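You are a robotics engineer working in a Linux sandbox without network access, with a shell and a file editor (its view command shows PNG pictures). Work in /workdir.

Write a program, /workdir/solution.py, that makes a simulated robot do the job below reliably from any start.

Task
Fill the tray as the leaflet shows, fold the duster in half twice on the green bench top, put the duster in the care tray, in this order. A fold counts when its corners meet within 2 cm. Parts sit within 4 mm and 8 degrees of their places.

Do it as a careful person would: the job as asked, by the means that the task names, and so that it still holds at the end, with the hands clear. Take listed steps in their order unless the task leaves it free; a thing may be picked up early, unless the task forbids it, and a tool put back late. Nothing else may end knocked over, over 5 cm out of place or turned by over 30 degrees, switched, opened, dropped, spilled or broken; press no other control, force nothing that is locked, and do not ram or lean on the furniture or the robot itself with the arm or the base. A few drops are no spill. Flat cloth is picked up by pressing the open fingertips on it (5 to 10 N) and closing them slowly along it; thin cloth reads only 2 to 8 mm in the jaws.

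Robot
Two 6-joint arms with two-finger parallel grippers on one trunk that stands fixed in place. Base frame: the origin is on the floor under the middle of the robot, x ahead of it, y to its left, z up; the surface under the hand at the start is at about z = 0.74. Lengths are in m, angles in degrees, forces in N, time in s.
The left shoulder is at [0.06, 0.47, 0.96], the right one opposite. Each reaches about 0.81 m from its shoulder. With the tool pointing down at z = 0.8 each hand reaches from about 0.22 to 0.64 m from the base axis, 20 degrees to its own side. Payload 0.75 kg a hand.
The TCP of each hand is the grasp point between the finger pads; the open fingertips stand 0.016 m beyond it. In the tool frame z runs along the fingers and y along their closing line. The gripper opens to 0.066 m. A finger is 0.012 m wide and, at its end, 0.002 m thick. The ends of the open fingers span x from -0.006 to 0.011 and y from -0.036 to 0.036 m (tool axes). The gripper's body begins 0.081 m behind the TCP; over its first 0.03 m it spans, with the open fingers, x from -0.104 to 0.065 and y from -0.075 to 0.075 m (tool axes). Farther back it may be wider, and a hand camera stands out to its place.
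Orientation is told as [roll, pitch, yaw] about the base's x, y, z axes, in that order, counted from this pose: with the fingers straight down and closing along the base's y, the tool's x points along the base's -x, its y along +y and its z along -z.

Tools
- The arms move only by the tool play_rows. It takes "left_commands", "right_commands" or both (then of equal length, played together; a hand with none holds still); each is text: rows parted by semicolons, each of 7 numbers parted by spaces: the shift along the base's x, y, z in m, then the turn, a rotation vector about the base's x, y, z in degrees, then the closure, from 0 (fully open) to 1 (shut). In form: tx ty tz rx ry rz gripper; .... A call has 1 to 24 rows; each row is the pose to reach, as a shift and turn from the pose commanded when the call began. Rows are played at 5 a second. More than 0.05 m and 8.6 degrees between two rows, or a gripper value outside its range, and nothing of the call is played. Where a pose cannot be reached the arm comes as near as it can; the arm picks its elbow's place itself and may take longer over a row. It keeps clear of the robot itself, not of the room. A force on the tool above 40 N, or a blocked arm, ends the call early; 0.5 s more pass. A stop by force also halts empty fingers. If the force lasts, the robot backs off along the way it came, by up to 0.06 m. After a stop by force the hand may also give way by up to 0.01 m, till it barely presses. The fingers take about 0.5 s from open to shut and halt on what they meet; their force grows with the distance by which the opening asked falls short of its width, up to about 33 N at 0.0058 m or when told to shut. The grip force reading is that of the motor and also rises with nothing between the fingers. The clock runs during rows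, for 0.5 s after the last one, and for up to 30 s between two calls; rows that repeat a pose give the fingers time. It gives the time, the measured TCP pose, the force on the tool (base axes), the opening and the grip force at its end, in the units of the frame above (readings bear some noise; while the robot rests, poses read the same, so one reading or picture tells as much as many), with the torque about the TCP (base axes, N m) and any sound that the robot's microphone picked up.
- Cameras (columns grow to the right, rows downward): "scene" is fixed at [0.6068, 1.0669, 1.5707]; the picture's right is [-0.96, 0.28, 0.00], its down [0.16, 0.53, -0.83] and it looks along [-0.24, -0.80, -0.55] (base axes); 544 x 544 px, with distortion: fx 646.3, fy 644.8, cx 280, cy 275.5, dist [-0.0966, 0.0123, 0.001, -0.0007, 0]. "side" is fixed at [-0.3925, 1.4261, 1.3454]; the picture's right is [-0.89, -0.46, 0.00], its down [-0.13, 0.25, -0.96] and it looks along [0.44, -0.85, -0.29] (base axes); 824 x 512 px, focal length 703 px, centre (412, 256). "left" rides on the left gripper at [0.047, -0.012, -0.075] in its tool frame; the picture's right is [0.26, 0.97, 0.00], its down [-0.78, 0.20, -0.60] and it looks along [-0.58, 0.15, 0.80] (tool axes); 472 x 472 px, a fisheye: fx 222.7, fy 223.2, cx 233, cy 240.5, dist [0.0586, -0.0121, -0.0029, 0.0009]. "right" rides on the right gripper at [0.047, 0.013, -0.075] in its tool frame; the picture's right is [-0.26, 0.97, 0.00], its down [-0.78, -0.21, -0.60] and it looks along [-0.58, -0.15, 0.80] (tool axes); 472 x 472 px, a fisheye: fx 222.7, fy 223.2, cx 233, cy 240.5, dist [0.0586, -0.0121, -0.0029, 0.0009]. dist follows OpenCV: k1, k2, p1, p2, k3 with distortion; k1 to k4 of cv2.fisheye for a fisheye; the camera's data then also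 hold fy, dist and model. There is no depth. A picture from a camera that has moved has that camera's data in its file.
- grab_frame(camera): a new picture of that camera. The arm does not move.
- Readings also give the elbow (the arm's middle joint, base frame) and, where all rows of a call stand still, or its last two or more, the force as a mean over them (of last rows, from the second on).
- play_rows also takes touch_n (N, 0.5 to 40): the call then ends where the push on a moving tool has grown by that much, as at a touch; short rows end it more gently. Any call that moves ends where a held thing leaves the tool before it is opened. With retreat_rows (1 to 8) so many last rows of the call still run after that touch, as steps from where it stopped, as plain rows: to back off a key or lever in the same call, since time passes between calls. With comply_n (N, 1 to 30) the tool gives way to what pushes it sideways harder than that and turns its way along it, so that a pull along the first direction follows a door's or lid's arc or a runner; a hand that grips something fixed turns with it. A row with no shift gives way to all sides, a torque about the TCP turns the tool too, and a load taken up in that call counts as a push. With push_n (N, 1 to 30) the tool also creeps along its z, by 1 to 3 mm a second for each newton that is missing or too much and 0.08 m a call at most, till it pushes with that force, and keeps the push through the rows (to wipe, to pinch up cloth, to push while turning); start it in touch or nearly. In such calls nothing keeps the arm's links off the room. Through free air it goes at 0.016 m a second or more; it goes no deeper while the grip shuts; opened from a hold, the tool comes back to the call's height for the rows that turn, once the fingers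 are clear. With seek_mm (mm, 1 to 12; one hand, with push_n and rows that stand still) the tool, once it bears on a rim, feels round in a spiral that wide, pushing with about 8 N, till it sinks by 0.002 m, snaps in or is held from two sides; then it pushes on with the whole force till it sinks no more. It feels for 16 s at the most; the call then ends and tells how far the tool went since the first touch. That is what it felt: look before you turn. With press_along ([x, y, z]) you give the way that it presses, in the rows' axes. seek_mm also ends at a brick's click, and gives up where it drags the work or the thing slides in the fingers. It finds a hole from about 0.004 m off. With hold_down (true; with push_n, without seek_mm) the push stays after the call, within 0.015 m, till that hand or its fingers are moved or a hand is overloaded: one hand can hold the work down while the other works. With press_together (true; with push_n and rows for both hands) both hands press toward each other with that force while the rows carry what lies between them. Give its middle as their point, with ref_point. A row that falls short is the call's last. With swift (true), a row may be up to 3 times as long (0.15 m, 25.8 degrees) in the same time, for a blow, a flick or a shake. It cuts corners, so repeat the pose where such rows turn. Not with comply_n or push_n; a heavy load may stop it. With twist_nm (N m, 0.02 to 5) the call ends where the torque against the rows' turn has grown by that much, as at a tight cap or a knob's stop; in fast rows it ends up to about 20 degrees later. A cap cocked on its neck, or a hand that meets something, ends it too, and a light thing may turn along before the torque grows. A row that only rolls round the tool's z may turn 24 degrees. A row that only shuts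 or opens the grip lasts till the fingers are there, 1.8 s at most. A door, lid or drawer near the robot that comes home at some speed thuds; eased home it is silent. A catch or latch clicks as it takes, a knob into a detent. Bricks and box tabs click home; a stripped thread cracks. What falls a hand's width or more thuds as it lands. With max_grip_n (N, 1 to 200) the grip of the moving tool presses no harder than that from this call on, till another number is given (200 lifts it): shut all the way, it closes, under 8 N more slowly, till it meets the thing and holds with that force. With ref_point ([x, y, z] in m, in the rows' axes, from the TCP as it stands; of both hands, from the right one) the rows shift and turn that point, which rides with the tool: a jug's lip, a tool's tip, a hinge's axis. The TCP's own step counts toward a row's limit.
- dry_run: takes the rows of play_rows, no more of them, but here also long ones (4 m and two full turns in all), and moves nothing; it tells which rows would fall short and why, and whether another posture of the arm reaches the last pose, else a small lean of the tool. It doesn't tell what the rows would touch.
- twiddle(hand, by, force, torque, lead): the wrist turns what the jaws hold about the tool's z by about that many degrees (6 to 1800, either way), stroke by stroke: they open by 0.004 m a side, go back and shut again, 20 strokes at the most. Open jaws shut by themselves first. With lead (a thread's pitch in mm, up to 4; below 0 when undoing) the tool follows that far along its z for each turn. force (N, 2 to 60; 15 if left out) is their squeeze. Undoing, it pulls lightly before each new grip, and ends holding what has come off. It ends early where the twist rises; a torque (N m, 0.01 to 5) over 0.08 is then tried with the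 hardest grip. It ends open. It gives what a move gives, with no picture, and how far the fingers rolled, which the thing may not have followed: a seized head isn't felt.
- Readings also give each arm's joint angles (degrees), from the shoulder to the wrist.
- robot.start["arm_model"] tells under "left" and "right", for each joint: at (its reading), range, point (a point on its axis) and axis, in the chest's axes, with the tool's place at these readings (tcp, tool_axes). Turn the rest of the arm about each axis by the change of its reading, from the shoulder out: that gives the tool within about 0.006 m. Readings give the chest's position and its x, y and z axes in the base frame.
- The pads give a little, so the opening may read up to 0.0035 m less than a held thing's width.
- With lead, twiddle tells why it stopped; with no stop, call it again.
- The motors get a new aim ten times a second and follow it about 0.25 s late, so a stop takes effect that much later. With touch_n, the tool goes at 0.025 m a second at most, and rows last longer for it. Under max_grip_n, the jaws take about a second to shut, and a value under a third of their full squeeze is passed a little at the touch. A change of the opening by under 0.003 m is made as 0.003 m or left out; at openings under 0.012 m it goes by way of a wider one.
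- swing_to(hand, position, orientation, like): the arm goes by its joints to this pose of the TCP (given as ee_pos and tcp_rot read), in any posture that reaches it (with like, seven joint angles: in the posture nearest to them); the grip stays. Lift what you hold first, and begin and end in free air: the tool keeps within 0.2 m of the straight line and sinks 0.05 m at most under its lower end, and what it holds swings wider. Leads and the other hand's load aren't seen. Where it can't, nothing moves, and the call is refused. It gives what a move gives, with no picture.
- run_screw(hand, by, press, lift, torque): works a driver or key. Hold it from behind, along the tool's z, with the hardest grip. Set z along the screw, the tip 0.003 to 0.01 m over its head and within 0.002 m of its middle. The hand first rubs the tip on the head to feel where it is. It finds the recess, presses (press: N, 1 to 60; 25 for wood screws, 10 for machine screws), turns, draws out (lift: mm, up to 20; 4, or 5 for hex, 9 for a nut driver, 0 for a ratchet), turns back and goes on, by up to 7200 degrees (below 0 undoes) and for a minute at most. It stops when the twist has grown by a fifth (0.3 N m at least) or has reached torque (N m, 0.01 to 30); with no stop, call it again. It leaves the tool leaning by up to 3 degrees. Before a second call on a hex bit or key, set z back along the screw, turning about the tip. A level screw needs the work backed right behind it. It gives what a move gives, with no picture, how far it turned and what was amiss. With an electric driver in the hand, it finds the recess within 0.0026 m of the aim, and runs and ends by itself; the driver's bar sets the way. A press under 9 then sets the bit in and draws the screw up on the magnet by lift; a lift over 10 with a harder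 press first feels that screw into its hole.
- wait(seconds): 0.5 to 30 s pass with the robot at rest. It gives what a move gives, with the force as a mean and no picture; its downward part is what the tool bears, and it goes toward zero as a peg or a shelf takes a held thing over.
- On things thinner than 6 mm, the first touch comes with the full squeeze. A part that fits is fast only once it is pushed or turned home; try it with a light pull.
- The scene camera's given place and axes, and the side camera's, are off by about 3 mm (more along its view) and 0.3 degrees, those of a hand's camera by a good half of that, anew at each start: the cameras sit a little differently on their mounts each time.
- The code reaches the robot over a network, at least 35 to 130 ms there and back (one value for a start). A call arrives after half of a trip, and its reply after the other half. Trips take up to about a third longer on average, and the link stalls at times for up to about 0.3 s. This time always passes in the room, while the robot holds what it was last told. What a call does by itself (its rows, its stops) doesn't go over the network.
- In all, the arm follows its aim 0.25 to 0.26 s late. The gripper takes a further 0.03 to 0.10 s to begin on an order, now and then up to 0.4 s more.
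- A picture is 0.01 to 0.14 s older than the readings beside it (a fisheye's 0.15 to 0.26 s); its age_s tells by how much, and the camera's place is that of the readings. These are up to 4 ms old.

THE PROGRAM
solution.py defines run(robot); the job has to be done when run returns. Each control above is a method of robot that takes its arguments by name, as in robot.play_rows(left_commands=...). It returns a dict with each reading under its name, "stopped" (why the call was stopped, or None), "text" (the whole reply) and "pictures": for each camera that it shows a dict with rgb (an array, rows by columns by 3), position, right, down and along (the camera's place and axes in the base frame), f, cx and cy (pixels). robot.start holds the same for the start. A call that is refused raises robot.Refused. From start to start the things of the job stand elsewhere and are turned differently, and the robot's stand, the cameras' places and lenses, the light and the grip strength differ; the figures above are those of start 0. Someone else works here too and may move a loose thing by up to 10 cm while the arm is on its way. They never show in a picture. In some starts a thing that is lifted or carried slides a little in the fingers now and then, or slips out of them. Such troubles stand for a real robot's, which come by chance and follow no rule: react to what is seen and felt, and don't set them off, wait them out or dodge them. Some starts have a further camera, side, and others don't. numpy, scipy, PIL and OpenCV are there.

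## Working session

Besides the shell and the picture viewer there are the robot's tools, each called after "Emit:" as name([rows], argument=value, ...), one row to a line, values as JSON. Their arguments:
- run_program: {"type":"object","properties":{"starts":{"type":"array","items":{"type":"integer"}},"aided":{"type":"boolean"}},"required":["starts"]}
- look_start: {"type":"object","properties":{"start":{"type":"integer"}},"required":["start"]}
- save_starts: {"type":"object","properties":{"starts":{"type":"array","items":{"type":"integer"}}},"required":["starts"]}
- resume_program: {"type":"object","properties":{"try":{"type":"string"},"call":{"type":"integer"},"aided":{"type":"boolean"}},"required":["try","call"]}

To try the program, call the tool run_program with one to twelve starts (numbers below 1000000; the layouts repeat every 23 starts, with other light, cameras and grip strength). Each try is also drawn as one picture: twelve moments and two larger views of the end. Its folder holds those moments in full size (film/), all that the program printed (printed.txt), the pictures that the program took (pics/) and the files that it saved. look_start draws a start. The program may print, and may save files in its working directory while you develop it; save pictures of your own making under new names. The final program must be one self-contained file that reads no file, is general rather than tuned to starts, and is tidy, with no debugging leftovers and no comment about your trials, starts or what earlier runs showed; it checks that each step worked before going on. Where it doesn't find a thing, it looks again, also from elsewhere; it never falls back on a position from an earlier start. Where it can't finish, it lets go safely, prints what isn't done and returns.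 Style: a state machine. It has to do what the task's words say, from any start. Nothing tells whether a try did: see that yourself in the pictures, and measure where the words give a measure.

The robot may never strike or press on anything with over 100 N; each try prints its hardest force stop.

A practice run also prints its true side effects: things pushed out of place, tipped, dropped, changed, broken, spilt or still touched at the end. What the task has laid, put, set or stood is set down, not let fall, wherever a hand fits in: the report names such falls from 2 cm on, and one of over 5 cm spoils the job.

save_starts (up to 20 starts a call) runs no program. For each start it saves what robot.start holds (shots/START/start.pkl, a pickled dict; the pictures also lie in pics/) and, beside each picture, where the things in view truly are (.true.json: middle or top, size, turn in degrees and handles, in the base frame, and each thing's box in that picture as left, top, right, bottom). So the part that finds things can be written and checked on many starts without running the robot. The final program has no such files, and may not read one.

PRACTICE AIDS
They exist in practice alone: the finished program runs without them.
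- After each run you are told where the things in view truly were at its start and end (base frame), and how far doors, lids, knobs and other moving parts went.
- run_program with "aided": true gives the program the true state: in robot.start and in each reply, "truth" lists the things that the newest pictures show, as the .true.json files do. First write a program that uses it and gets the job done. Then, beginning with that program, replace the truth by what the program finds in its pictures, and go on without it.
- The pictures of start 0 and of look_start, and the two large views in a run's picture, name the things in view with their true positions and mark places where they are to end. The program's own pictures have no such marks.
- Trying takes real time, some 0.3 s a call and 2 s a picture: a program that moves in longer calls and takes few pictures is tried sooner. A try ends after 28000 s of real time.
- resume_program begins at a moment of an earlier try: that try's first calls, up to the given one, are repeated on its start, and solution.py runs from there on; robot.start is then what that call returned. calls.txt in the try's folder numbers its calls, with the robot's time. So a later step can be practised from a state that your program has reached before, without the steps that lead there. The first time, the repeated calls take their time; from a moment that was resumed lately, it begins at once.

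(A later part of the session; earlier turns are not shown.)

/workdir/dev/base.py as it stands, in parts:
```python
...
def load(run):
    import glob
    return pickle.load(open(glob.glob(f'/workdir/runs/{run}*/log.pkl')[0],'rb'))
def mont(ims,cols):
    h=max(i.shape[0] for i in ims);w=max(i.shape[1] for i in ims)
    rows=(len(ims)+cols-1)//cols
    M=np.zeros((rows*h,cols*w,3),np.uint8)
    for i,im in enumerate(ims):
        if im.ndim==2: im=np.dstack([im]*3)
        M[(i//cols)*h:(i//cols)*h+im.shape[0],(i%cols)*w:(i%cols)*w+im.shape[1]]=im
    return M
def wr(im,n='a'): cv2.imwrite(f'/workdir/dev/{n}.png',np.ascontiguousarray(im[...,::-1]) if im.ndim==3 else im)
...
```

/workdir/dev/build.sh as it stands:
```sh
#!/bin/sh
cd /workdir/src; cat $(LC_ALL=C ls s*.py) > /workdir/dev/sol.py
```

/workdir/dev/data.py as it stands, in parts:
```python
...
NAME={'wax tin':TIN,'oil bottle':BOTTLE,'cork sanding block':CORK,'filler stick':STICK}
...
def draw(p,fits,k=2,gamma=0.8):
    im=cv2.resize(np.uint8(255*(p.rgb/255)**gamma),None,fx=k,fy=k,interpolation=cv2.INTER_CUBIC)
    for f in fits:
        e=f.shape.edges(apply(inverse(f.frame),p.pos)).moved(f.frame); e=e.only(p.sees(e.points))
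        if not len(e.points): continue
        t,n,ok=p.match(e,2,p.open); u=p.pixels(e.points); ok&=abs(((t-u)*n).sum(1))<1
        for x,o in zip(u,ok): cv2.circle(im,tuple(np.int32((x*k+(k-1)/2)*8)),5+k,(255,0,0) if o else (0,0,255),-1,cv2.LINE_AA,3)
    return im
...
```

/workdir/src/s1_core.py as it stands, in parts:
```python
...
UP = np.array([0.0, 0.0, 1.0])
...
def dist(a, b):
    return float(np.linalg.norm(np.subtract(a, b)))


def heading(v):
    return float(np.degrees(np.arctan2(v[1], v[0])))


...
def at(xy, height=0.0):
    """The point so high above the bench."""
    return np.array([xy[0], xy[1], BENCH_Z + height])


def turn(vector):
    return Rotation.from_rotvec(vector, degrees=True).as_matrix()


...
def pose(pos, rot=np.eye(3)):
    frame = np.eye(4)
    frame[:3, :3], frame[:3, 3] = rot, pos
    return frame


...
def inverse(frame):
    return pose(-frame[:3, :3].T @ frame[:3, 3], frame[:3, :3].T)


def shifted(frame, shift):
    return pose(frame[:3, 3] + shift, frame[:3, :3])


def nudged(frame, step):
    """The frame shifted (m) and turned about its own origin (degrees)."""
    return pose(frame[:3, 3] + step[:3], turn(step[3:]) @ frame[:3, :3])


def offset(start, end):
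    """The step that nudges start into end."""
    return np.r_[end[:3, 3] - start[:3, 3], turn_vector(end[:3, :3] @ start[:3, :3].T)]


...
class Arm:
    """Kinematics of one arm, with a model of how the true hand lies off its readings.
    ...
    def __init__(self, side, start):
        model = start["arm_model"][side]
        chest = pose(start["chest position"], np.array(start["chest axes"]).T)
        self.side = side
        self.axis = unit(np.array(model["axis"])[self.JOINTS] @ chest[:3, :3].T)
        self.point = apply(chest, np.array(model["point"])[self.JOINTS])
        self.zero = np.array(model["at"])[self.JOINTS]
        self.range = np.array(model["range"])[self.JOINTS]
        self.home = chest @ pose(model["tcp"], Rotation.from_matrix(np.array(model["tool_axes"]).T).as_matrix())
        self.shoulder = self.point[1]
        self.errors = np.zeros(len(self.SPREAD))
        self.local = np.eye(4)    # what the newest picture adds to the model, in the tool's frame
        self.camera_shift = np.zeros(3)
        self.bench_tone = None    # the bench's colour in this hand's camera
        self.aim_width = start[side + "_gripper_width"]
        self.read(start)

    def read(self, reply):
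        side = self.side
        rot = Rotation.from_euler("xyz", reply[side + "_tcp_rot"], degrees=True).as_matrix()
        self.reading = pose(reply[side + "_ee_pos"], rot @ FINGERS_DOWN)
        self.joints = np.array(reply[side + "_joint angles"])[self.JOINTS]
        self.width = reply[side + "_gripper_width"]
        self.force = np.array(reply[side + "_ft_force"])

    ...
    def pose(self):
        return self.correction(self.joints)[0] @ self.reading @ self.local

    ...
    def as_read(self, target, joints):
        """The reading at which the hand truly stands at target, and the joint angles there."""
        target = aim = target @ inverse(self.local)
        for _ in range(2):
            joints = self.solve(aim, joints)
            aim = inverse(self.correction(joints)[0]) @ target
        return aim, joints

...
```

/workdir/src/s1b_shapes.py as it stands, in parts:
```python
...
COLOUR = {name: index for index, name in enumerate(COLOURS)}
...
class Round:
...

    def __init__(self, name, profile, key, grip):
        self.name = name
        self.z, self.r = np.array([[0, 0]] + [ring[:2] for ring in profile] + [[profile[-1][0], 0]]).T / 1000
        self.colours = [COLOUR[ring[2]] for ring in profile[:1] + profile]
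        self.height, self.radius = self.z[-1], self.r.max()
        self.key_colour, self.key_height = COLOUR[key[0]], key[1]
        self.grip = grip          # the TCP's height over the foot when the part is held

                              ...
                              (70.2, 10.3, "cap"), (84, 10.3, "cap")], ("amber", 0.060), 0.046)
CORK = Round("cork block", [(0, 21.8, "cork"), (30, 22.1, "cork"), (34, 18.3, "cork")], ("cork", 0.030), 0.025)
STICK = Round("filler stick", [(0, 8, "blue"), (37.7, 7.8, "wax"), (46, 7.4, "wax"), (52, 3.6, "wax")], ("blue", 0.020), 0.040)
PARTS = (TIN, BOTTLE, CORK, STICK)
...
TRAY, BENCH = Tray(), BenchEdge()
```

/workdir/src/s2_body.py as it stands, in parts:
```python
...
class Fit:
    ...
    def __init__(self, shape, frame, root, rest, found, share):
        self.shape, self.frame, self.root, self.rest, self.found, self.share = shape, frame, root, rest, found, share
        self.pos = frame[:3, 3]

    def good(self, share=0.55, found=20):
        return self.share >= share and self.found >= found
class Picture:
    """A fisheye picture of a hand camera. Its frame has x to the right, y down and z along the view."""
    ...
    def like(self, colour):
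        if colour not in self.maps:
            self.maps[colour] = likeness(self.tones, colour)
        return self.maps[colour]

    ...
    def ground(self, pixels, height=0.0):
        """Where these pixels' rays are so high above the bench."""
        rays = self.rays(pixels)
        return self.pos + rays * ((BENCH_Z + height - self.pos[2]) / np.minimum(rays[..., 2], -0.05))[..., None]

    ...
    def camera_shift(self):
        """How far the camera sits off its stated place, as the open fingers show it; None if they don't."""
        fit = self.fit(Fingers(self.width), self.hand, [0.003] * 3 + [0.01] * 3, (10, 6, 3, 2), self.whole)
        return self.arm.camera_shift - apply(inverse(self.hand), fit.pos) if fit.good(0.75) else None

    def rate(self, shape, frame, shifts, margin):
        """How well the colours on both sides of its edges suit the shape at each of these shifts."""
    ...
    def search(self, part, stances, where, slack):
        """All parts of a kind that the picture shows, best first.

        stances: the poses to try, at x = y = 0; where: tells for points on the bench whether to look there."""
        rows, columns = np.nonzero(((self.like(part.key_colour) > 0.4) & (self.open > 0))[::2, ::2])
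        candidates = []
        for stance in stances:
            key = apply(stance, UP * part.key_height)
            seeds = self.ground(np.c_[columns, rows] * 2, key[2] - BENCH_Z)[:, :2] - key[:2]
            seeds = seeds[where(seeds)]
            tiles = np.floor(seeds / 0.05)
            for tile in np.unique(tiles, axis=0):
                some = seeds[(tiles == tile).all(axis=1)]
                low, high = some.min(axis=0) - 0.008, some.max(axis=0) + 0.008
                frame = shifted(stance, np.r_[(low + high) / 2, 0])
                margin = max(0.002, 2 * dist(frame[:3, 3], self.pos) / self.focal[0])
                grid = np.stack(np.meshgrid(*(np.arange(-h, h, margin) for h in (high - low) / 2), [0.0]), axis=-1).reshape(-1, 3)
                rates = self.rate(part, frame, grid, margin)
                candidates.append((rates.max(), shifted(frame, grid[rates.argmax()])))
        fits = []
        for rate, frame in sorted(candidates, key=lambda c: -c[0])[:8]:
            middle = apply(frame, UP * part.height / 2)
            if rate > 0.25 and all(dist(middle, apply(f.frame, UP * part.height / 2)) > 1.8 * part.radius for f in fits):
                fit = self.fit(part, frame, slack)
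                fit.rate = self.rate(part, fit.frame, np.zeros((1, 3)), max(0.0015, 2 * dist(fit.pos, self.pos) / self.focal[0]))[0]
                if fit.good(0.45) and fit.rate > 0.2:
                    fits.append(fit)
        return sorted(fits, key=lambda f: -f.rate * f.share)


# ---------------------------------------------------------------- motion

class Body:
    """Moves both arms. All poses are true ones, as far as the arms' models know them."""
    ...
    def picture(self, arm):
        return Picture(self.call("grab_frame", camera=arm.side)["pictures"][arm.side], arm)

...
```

View /workdir/dev/a.png

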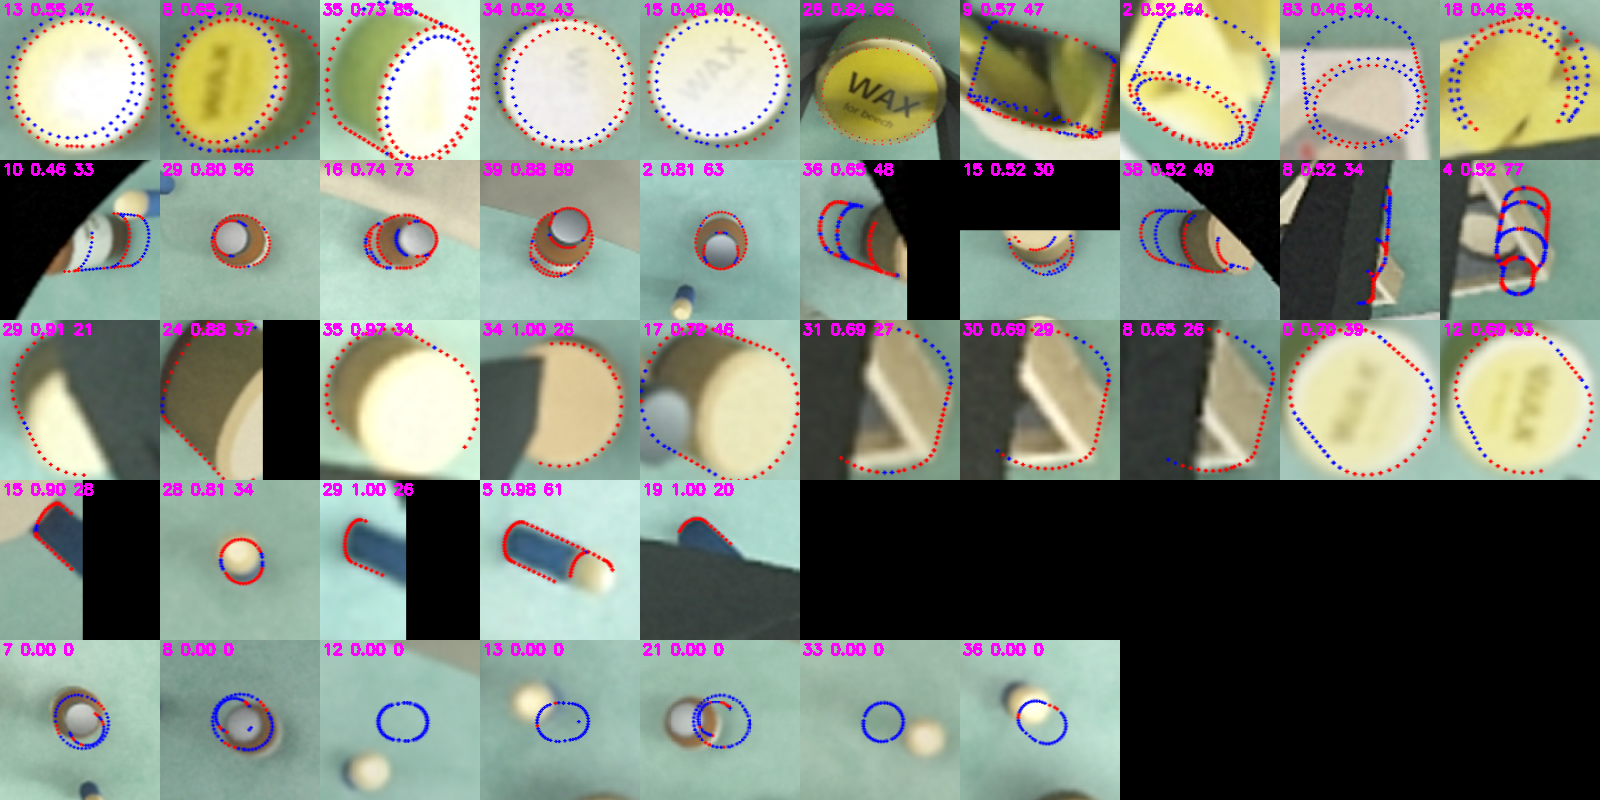

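```bash
cd /workdir/src; python3 - <<'E'
s=open('s1_core.py').read()
s=s.replace("        self.local = np.eye(4)    # what the newest picture adds to the model, in the tool's frame\n","")
s=s.replace(" @ self.reading @ self.local"," @ self.reading")
s=s.replace("        target = aim = target @ inverse(self.local)\n","        aim = target\n")
open('s1_core.py','w').write(s)
s=open('s1b_shapes.py').read()
s=s.replace("def __init__(self, name, profile, key, grip):","def __init__(self, name, profile, key, grip, least=0.45):")
s=s.replace("        self.grip = grip ","        self.least = least        # the lowest rating that counts as a find\n        self.grip = grip ")
s=s.replace('("cork", 0.030), 0.025)','("cork", 0.030), 0.025, 0.65)')
open('s1b_shapes.py','w').write(s)
s=open('s2_body.py').read()
s=s.replace("if rate > 0.25 and all(","if rate > 0.7 * part.least and all(").replace("fit.rate > 0.2:","fit.rate > part.least:")
s=s.replace('''

# ---------------------------------------------------------------- motion''','''
    def scan(self, shape, frames, reach, step):
        """The best rated pose of a large shape, among these frames shifted by up to reach in x and y."""
        grid = np.stack(np.meshgrid(*(np.arange(-r, r + 1e-6, step) for r in reach), [0.0]), axis=-1).reshape(-1, 3)
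        rates = np.array([self.rate(shape, frame, grid, step) for frame in frames])
        which, where = np.unravel_index(rates.argmax(), rates.shape)
        return shifted(frames[which], grid[where])

    def find_tray(self, guess=None):
        """The tray, anywhere in the picture or near a guess."""
        if guess is not None:
            fit = self.fit(TRAY, guess, [0.005, 0.005, 0.003, 0.8, 0.8, 2], (8, 5, 3, 2))
            if fit.good(0.6, 50):
                return fit
        rows, columns = np.nonzero(((self.like(COLOUR["wood"]) > 0.5) & (self.open > 0))[::4, ::4])
        spots = self.ground(np.c_[columns, rows] * 4, 0.01)
        spots = spots[(spots[:, 0] > 0.25) & (spots[:, 0] < 0.62) & (np.abs(spots[:, 1] - self.pos[1]) < 0.4)]
        if len(spots) < 60:
            return None
        frames = [pose(at(np.median(spots, axis=0)), turn(UP * yaw)) for yaw in range(-24, 25, 6)]
        rough = self.scan(TRAY, frames, (0.14, 0.14), 0.014)
        rough = self.scan(TRAY, [nudged(rough, np.r_[np.zeros(5), yaw]) for yaw in (-4, -2, 0, 2, 4)], (0.018, 0.018), 0.006)
        fit = self.fit(TRAY, rough, [0.01, 0.01, 0.01, 4, 4, 3], (10, 8, 6, 4, 3, 2))
        return fit if fit.good(0.6, 50) else None

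    def find_bench_edge(self):
        frames = [pose(at((0.25, self.pos[1])), turn(UP * yaw)) for yaw in range(-12, 13, 2)]
        fit = self.fit(BENCH, self.scan(BENCH, frames, (0.12, 0), 0.005), [0.01, 1e-4, 1e-4, 0.01, 0.01, 3], (6, 4, 2))
        return fit if fit.good(0.6, 30) else None


# ---------------------------------------------------------------- calibration

class Mark:
    """A thing at rest on the bench."""

    def __init__(self, shape, frame):
        self.shape = shape
        self.frame = pose(at(frame[:3, 3]), turn(UP * heading(frame[:3, 0])))
        self.first = self.frame
        self.seen = 0

    @property
    def pos(self):
        return self.frame[:3, 3]


class Atlas:
    """Fits the arms' models and the things' places together, so that all pictures of resting things agree."""

    JITTER = np.array([0.0007] * 3 + [0.15] * 3)     # what the arms' models leave unexplained
    GATE = 30

    def __init__(self, arms):
        self.arms = arms
        self.terms = len(Arm.SPREAD)
        self.marks, self.views = [], []
        self.doubt = np.diag(np.tile(Arm.SPREAD, 2) ** 2)

    def hand(self, view):
        correction, slope = view["arm"].correction(view["joints"])
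        return correction @ view["reading"], slope

    def evidence(self, view, sightings):
        """For each sighting: its misses, and their slopes by all unknowns and by the hand's pose."""
        hand, by_terms = self.hand(view)
        camera = hand @ view["mount"]
        first = self.terms * self.arms.index(view["arm"])
        for mark, seen, root, rest in sightings:
            seen, root = camera @ seen, root @ np.kron(np.eye(2), camera[:3, :3].T)
            by_hand = -root.copy()
            by_hand[:, 3:] -= root[:, :3] @ np.radians(np.cross(np.eye(3), seen[:3, 3] - hand[:3, 3])).T
            slope = np.zeros((6, len(self.doubt)))
            slope[:, first:first + self.terms] = by_hand @ by_terms
            place = 2 * self.terms + 3 * self.marks.index(mark)
            slope[:, place:place + 3] = root[:, [0, 1, 5]]
            yield root @ offset(seen, mark.frame) - rest, slope, by_hand * self.JITTER

    def solve(self, rounds):
        for _ in range(rounds):
            loose = [[0.1, 0.1, 0.01 if isinstance(mark.shape, Round) else 10] for mark in self.marks]
            spread = np.concatenate([Arm.SPREAD] * 2 + loose)
            state = np.concatenate([arm.errors for arm in self.arms] + [offset(m.first, m.frame)[[0, 1, 5]] for m in self.marks])
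            normal, pull = np.diag(1 / spread ** 2), -state / spread ** 2
            for view in self.views:
                if view["sightings"]:
                    miss, slope, jitter = (np.concatenate(c) for c in zip(*self.evidence(view, view["sightings"])))
                    weight = np.linalg.inv(np.diag(np.repeat(view["distrust"], 6)) + jitter @ jitter.T)
                    normal, pull = normal + slope.T @ weight @ slope, pull - slope.T @ weight @ miss
                    view["last"] = miss, slope, weight
            self.doubt = np.linalg.inv(normal)
            step = self.doubt @ pull
            for view in self.views:
                if view["sightings"]:
                    miss, slope, weight = view["last"]
                    left = (weight @ (miss + slope @ step)).reshape(-1, 6) * np.array(view["distrust"])[:, None]
                    view["distrust"] = list(1 + (left ** 2).sum(axis=1) / 6)
            for i, arm in enumerate(self.arms):
                arm.errors = arm.errors + step[i * self.terms:(i + 1) * self.terms]
            for mark, (x, y, yaw) in zip(self.marks, step[2 * self.terms:].reshape(-1, 3)):
                mark.frame = nudged(mark.frame, np.array([x, y, 0, 0, 0, yaw]))

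    def surprise(self, view, sighting):
        miss, slope, jitter = next(self.evidence(view, [sighting]))
        return miss @ np.linalg.solve(np.eye(6) + jitter @ jitter.T + slope @ self.doubt @ slope.T, miss)

    def add(self, picture, fits, known):
        """Takes in a picture's fits and gives the mark of each: one of the known ones, or a new one.

        The picture and the fits are moved to where the models now put them."""
        view = dict(arm=picture.arm, joints=picture.joints, reading=picture.reading, mount=picture.mount, sightings=[], distrust=[])
        self.views.append(view)
        to_camera, axes = inverse(picture.frame), np.kron(np.eye(2), picture.frame[:3, :3])
        marks = {}
        for batch in ([f for f in fits if f.shape is not STICK], [f for f in fits if f.shape is STICK]):
            for fit in batch:
                seen = (to_camera @ fit.frame, fit.root @ axes, fit.rest)
                rated = [(self.surprise(view, (m, *seen)), m) for m in known if m.shape is fit.shape and m not in marks.values()]
                surprise, mark = min(rated, key=lambda r: r[0], default=(np.inf, None))
                if surprise > self.GATE:
                    mark = Mark(fit.shape, self.hand(view)[0] @ picture.mount @ seen[0])
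                    self.marks.append(mark)
                    self.doubt = np.pad(self.doubt, (0, 3))
                mark.seen, marks[fit] = len(self.views), mark
                view["sightings"].append((mark, *seen))
                view["distrust"].append(1.0)
            if batch:
                self.solve(3 if len(self.views) < 12 else 1)
        picture.place(self.hand(view)[0])
        for fit in fits:
            fit.frame = picture.frame @ to_camera @ fit.frame
        return [marks[fit] for fit in fits]


# ---------------------------------------------------------------- motion''')
s=s.replace('''        self.pos = frame[:3, 3]

    def good''','''        self.rate = 0.0

    @property
    def pos(self):
        return self.frame[:3, 3]

    def good''')
open('s2_body.py','w').write(s)
E
cd ../dev; ./build.sh; cat > t12.py <<'E'
from data import *
from base import wr,mont
import sys
np.set_printoptions(precision=1,suppress=True,linewidth=200)
where=lambda q:(q[:,0]>0.18)&(q[:,0]<0.68)&(q[:,1]>-0.22)&(q[:,1]<0.62)
ims=[]; TV=[]
for run in ('004_start0','004_start3','004_start10'):
    atlas=None; known=[]; t0=time.process_time(); arms={}
    st,L=base.load(run); arms={h:Arm(h,st) for h in('left','right')}; atlas=Atlas(tuple(arms.values()))
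    for h,a in arms.items(): a.camera_shift=Picture(st['pictures'][h],a).camera_shift()
    T=[(NAME[t['name']],np.array(t['centre'][:2])) for t in st['truth'] if t['name'] in NAME]+[(TRAY,np.array(t['top'][:2])+[0.037,0]) for t in st['truth'] if t['name']=='care tray' and 'top' in t]
    k=0
    for n,kw,r in L:
        if 'left_ee_pos' in r:
            for a in arms.values(): a.read(r)
        if n!='grab_frame' or kw['camera'] not in arms: continue
        p=Picture(r['pictures'][kw['camera']],arms[kw['camera']]); k+=1
        fits=[]
        for s in PARTS: fits+=[f for f in p.search(s,[pose(at((0,0)))],where,[0.004,0.004,0.004,3,3,0.01]) if f.good(0.6)][:2 if s is STICK else 1]
        if kw['camera']=='right':
            g=[m for m in known if m.shape is TRAY]; f=p.find_tray(g[-1].frame if g else None); fits+=[f] if f else []
            if f: TV.append((p,f))
        f=p.find_bench_edge(); fits+=[f] if f else []
        ms=atlas.add(p,fits,known); new=[m for m in ms if m not in known]; known+=new
        if k in(1,3,6,12,22,24,28,44) : 
            print(k,kw['camera'][0],len(known),' '.join('%s%s'%(m.shape.name[:2],(m.pos[:2]-min((t for s,t in T if s is m.shape),key=lambda t:dist(t,m.pos[:2])))*1000) for m in known if m.shape is not BENCH),[(round(m.pos[0],4),round(heading(m.frame[:3,0]),2)) for m in known if m.shape is BENCH])
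        if k in (1,23,30,40): ims.append(draw(p,fits,1))
    print(run,time.process_time()-t0,[np.round(np.percentile(sum([v['distrust'] for v in atlas.views],[]),[50,90,100]),2)]); print([a.errors/a.SPREAD for a in arms.values()])
wr(mont(ims,4)); pickle.dump([(p,f.frame) for p,f in TV[::2]],open('/tmp/tv.pkl','wb'))
E
python3 t12.py
```

```text
1 l 4 wa[-0.9 -1.8] co[-2.6 -2.8] fi[-4.9  0.4] fi[-5.9  1.7] []
3 l 5 wa[-0.5 -9.7] co[ -2.3 -10.9] fi[ -5.8 -10.8] fi[ -5.8 -12.3] oi[ -6.9 -13.5] []
6 l 5 wa[ 1.7 -5.7] co[ 0.8 -6.5] fi[-1.5 -7.1] fi[-0.8 -8. ] oi[-1.3 -8.9] []
12 l 7 wa[ 1.8 -5. ] co[ 1.2 -5.7] fi[-0.8 -6.5] fi[ 0.1 -7.1] oi[-0.3 -7.9] fi[ 0.1 -7.3] [(np.float64(0.2288), -0.49)]
22 l 7 wa[ 1.9 -4.9] co[ 1.5 -5.5] fi[-0.5 -6.5] fi[ 0.3 -7. ] oi[-0. -8.] fi[ 0.4 -7.4] [(np.float64(0.2289), -0.47)]
24 r 8 wa[ 4.3 -1.4] co[ 5.  -1.4] fi[ 4.7 -3.2] fi[ 6.2 -2.8] oi[ 6.6 -3.2] fi[ 6.3 -3.1] ca[-3.4  3.9] [(np.float64(0.233), 0.27)]
28 r 8 wa[ 2.5 -3.1] co[ 2.6 -3.5] fi[ 1.5 -4.8] fi[ 2.7 -4.9] oi[ 2.6 -5.6] fi[ 2.7 -5.2] ca[ 0.4 -1.1] [(np.float64(0.2304), -0.11)]
44 r 8 wa[ 3.  -0.3] co[ 2.9 -0.6] fi[ 1.6 -1.7] fi[ 2.7 -2. ] oi[ 2.4 -2.9] fi[ 2.8 -2.3] ca[ 1.2 -4.1] [(np.float64(0.2305), -0.17)]
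004_start0 12.925312726 [array([ 1.4,  2.4, 33.2])]
[array([-1. , -0. ,  0. ,  1.2, -0.4, -0.4, -0.6, -0.2, -0.1, -0.1,  0.1,  0. , -0.4,  0. ,  0.2,  0.1,  0.2,  1.5,  0.5,  0.2,  0.5,  0.2]), array([-0.4,  0.4, -0.1,  0.3, -0. ,  0.8, -0.3, -0.3, -0.1,  0.2, -0.3, -0.2, -0.5, -0.3, -0.3,  0.2, -0.2, -1.5,  0.5,  0.1,  0.3, -0.1])]
1 l 4 wa[-1.5 -4.7] oi[-0.2 -6.2] co[-2.7 -4.5] fi[-1.9 -5.9] []
3 l 5 wa[-2.6 -4.3] oi[-1.7 -6.1] co[-4.4 -5.8] fi[-3.7 -6. ] fi[-5.3 -7.4] []
6 l 5 wa[-3.  -4.6] oi[-2.  -8.7] co[-8.  -6.9] fi[-6.3 -7.7] fi[-9.5 -8.6] []
12 l 5 wa[-3.3 -4.2] oi[-2.1 -7.8] co[-7.6 -6.5] fi[-5.9 -7.2] fi[-8.9 -8.3] []
22 l 7 wa[-2.1 -2.9] oi[-1. -5.] co[-4.7 -4.6] fi[-3.4 -5. ] fi[-5.6 -6.2] co[-5.5 -4.3] co[-4.4 -4.2] []
24 r 9 wa[-2.1 -2.7] oi[-1.  -4.7] co[-4.5 -4.4] fi[-3.2 -4.8] fi[-5.3 -6. ] co[-5.3 -4.2] co[-4.2 -4. ] ca[ 8.4 -8.9] [(np.float64(0.2346), 0.57)]
28 r 9 wa[-2.1 -2.7] oi[-1.  -4.7] co[-4.5 -4.4] fi[-3.2 -4.7] fi[-5.3 -6. ] co[-5.2 -4.1] co[-4.2 -4. ] ca[ 8.1 -8.2] [(np.float64(0.236), -0.33)]
44 r 9 wa[-0.4  1.5] oi[0.7 3.1] co[1.9 1.2] fi[2.1 1.6] fi[2.1 0.2] co[1.7 0.9] co[1.8 1.2] ca[ 6.  -0.6] [(np.float64(0.2331), 0.43)]
004_start3 12.564975827 [array([ 1.4,  2.4, 41.6])]
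[array([-1.1,  0.1,  0.5,  0.8, -0.3, -0.3, -0.3, -0.1,  0.1, -0.5,  0.1,  0.3, -0.9, -0.1, -0.3,  0. ,  0.1,  0.1,  0.9,  0.4,  0. ,  0.3]), array([ 0.9, -0.3, -0.1, -0.7, -0.8,  0.7, -0.2, -0.4, -0.1, -0.1, -0.2, -0.2, -0.3, -0. , -0.3,  0.1, -0.2, -0.1,  0.4, -0.4,  2.5,  0.2])]
1 l 2 wa[-17.8   3.7] oi[-4.8  5.4] []
3 l 2 wa[ 1.  -3.9] oi[ 3.1 -2.5] []
6 l 4 wa[ 6.3 -3.1] oi[ 6.9 -2.7] co[ 5.2 -5.2] fi[ 5.7 -4.1] []
12 l 5 wa[ 5. -4.] oi[ 6.  -3.4] co[ 3.7 -4.8] fi[ 4.6 -4.5] fi[ 4.2 -7. ] []
22 l 5 wa[ 3.7 -5.2] oi[ 5.2 -4.5] co[ 1.8 -5.7] fi[ 3.2 -5.5] fi[ 2.1 -8.4] []
24 r 7 wa[ 3.7 -5.2] oi[ 5.1 -4.5] co[ 1.7 -5.7] fi[ 3.1 -5.5] fi[ 2.  -8.4] ca[ -0.6 -13.1] [(np.float64(0.2297), -0.88)]
28 r 7 wa[ 3.7 -5.2] oi[ 5.1 -4.5] co[ 1.7 -5.7] fi[ 3.1 -5.5] fi[ 2.  -8.4] ca[ 0.3 -9.9] [(np.float64(0.2301), -1.18)]
44 r 7 wa[ 5.8 -2.6] oi[ 6.5 -2.1] co[ 4.9 -2.9] fi[ 5.5 -3. ] fi[ 5.3 -4.2] ca[ 2.5 -5.6] [(np.float64(0.2312), -0.34)]
004_start10 14.063305866000004 [array([1.4, 2.8, 8.5])]
[array([-0. ,  0.1,  0.2,  0.3, -1.1,  1.6, -0. , -0.2, -0. , -0.4, -0.2, -0.1, -0.3, -0.2,  0.2, -0.3,  0.1,  0.4,  0.7, -0.2, -0.8,  0. ]), array([ 0.7, -0.1, -0.2, -1. , -0.5, -0.4, -0.3, -0.1, -0.1,  0.2,  0.2,  0.3, -0.2,  0. ,  0.7, -0.1, -0.1, -0.4,  0.4, -0.5,  1.6,  0.2])]
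```

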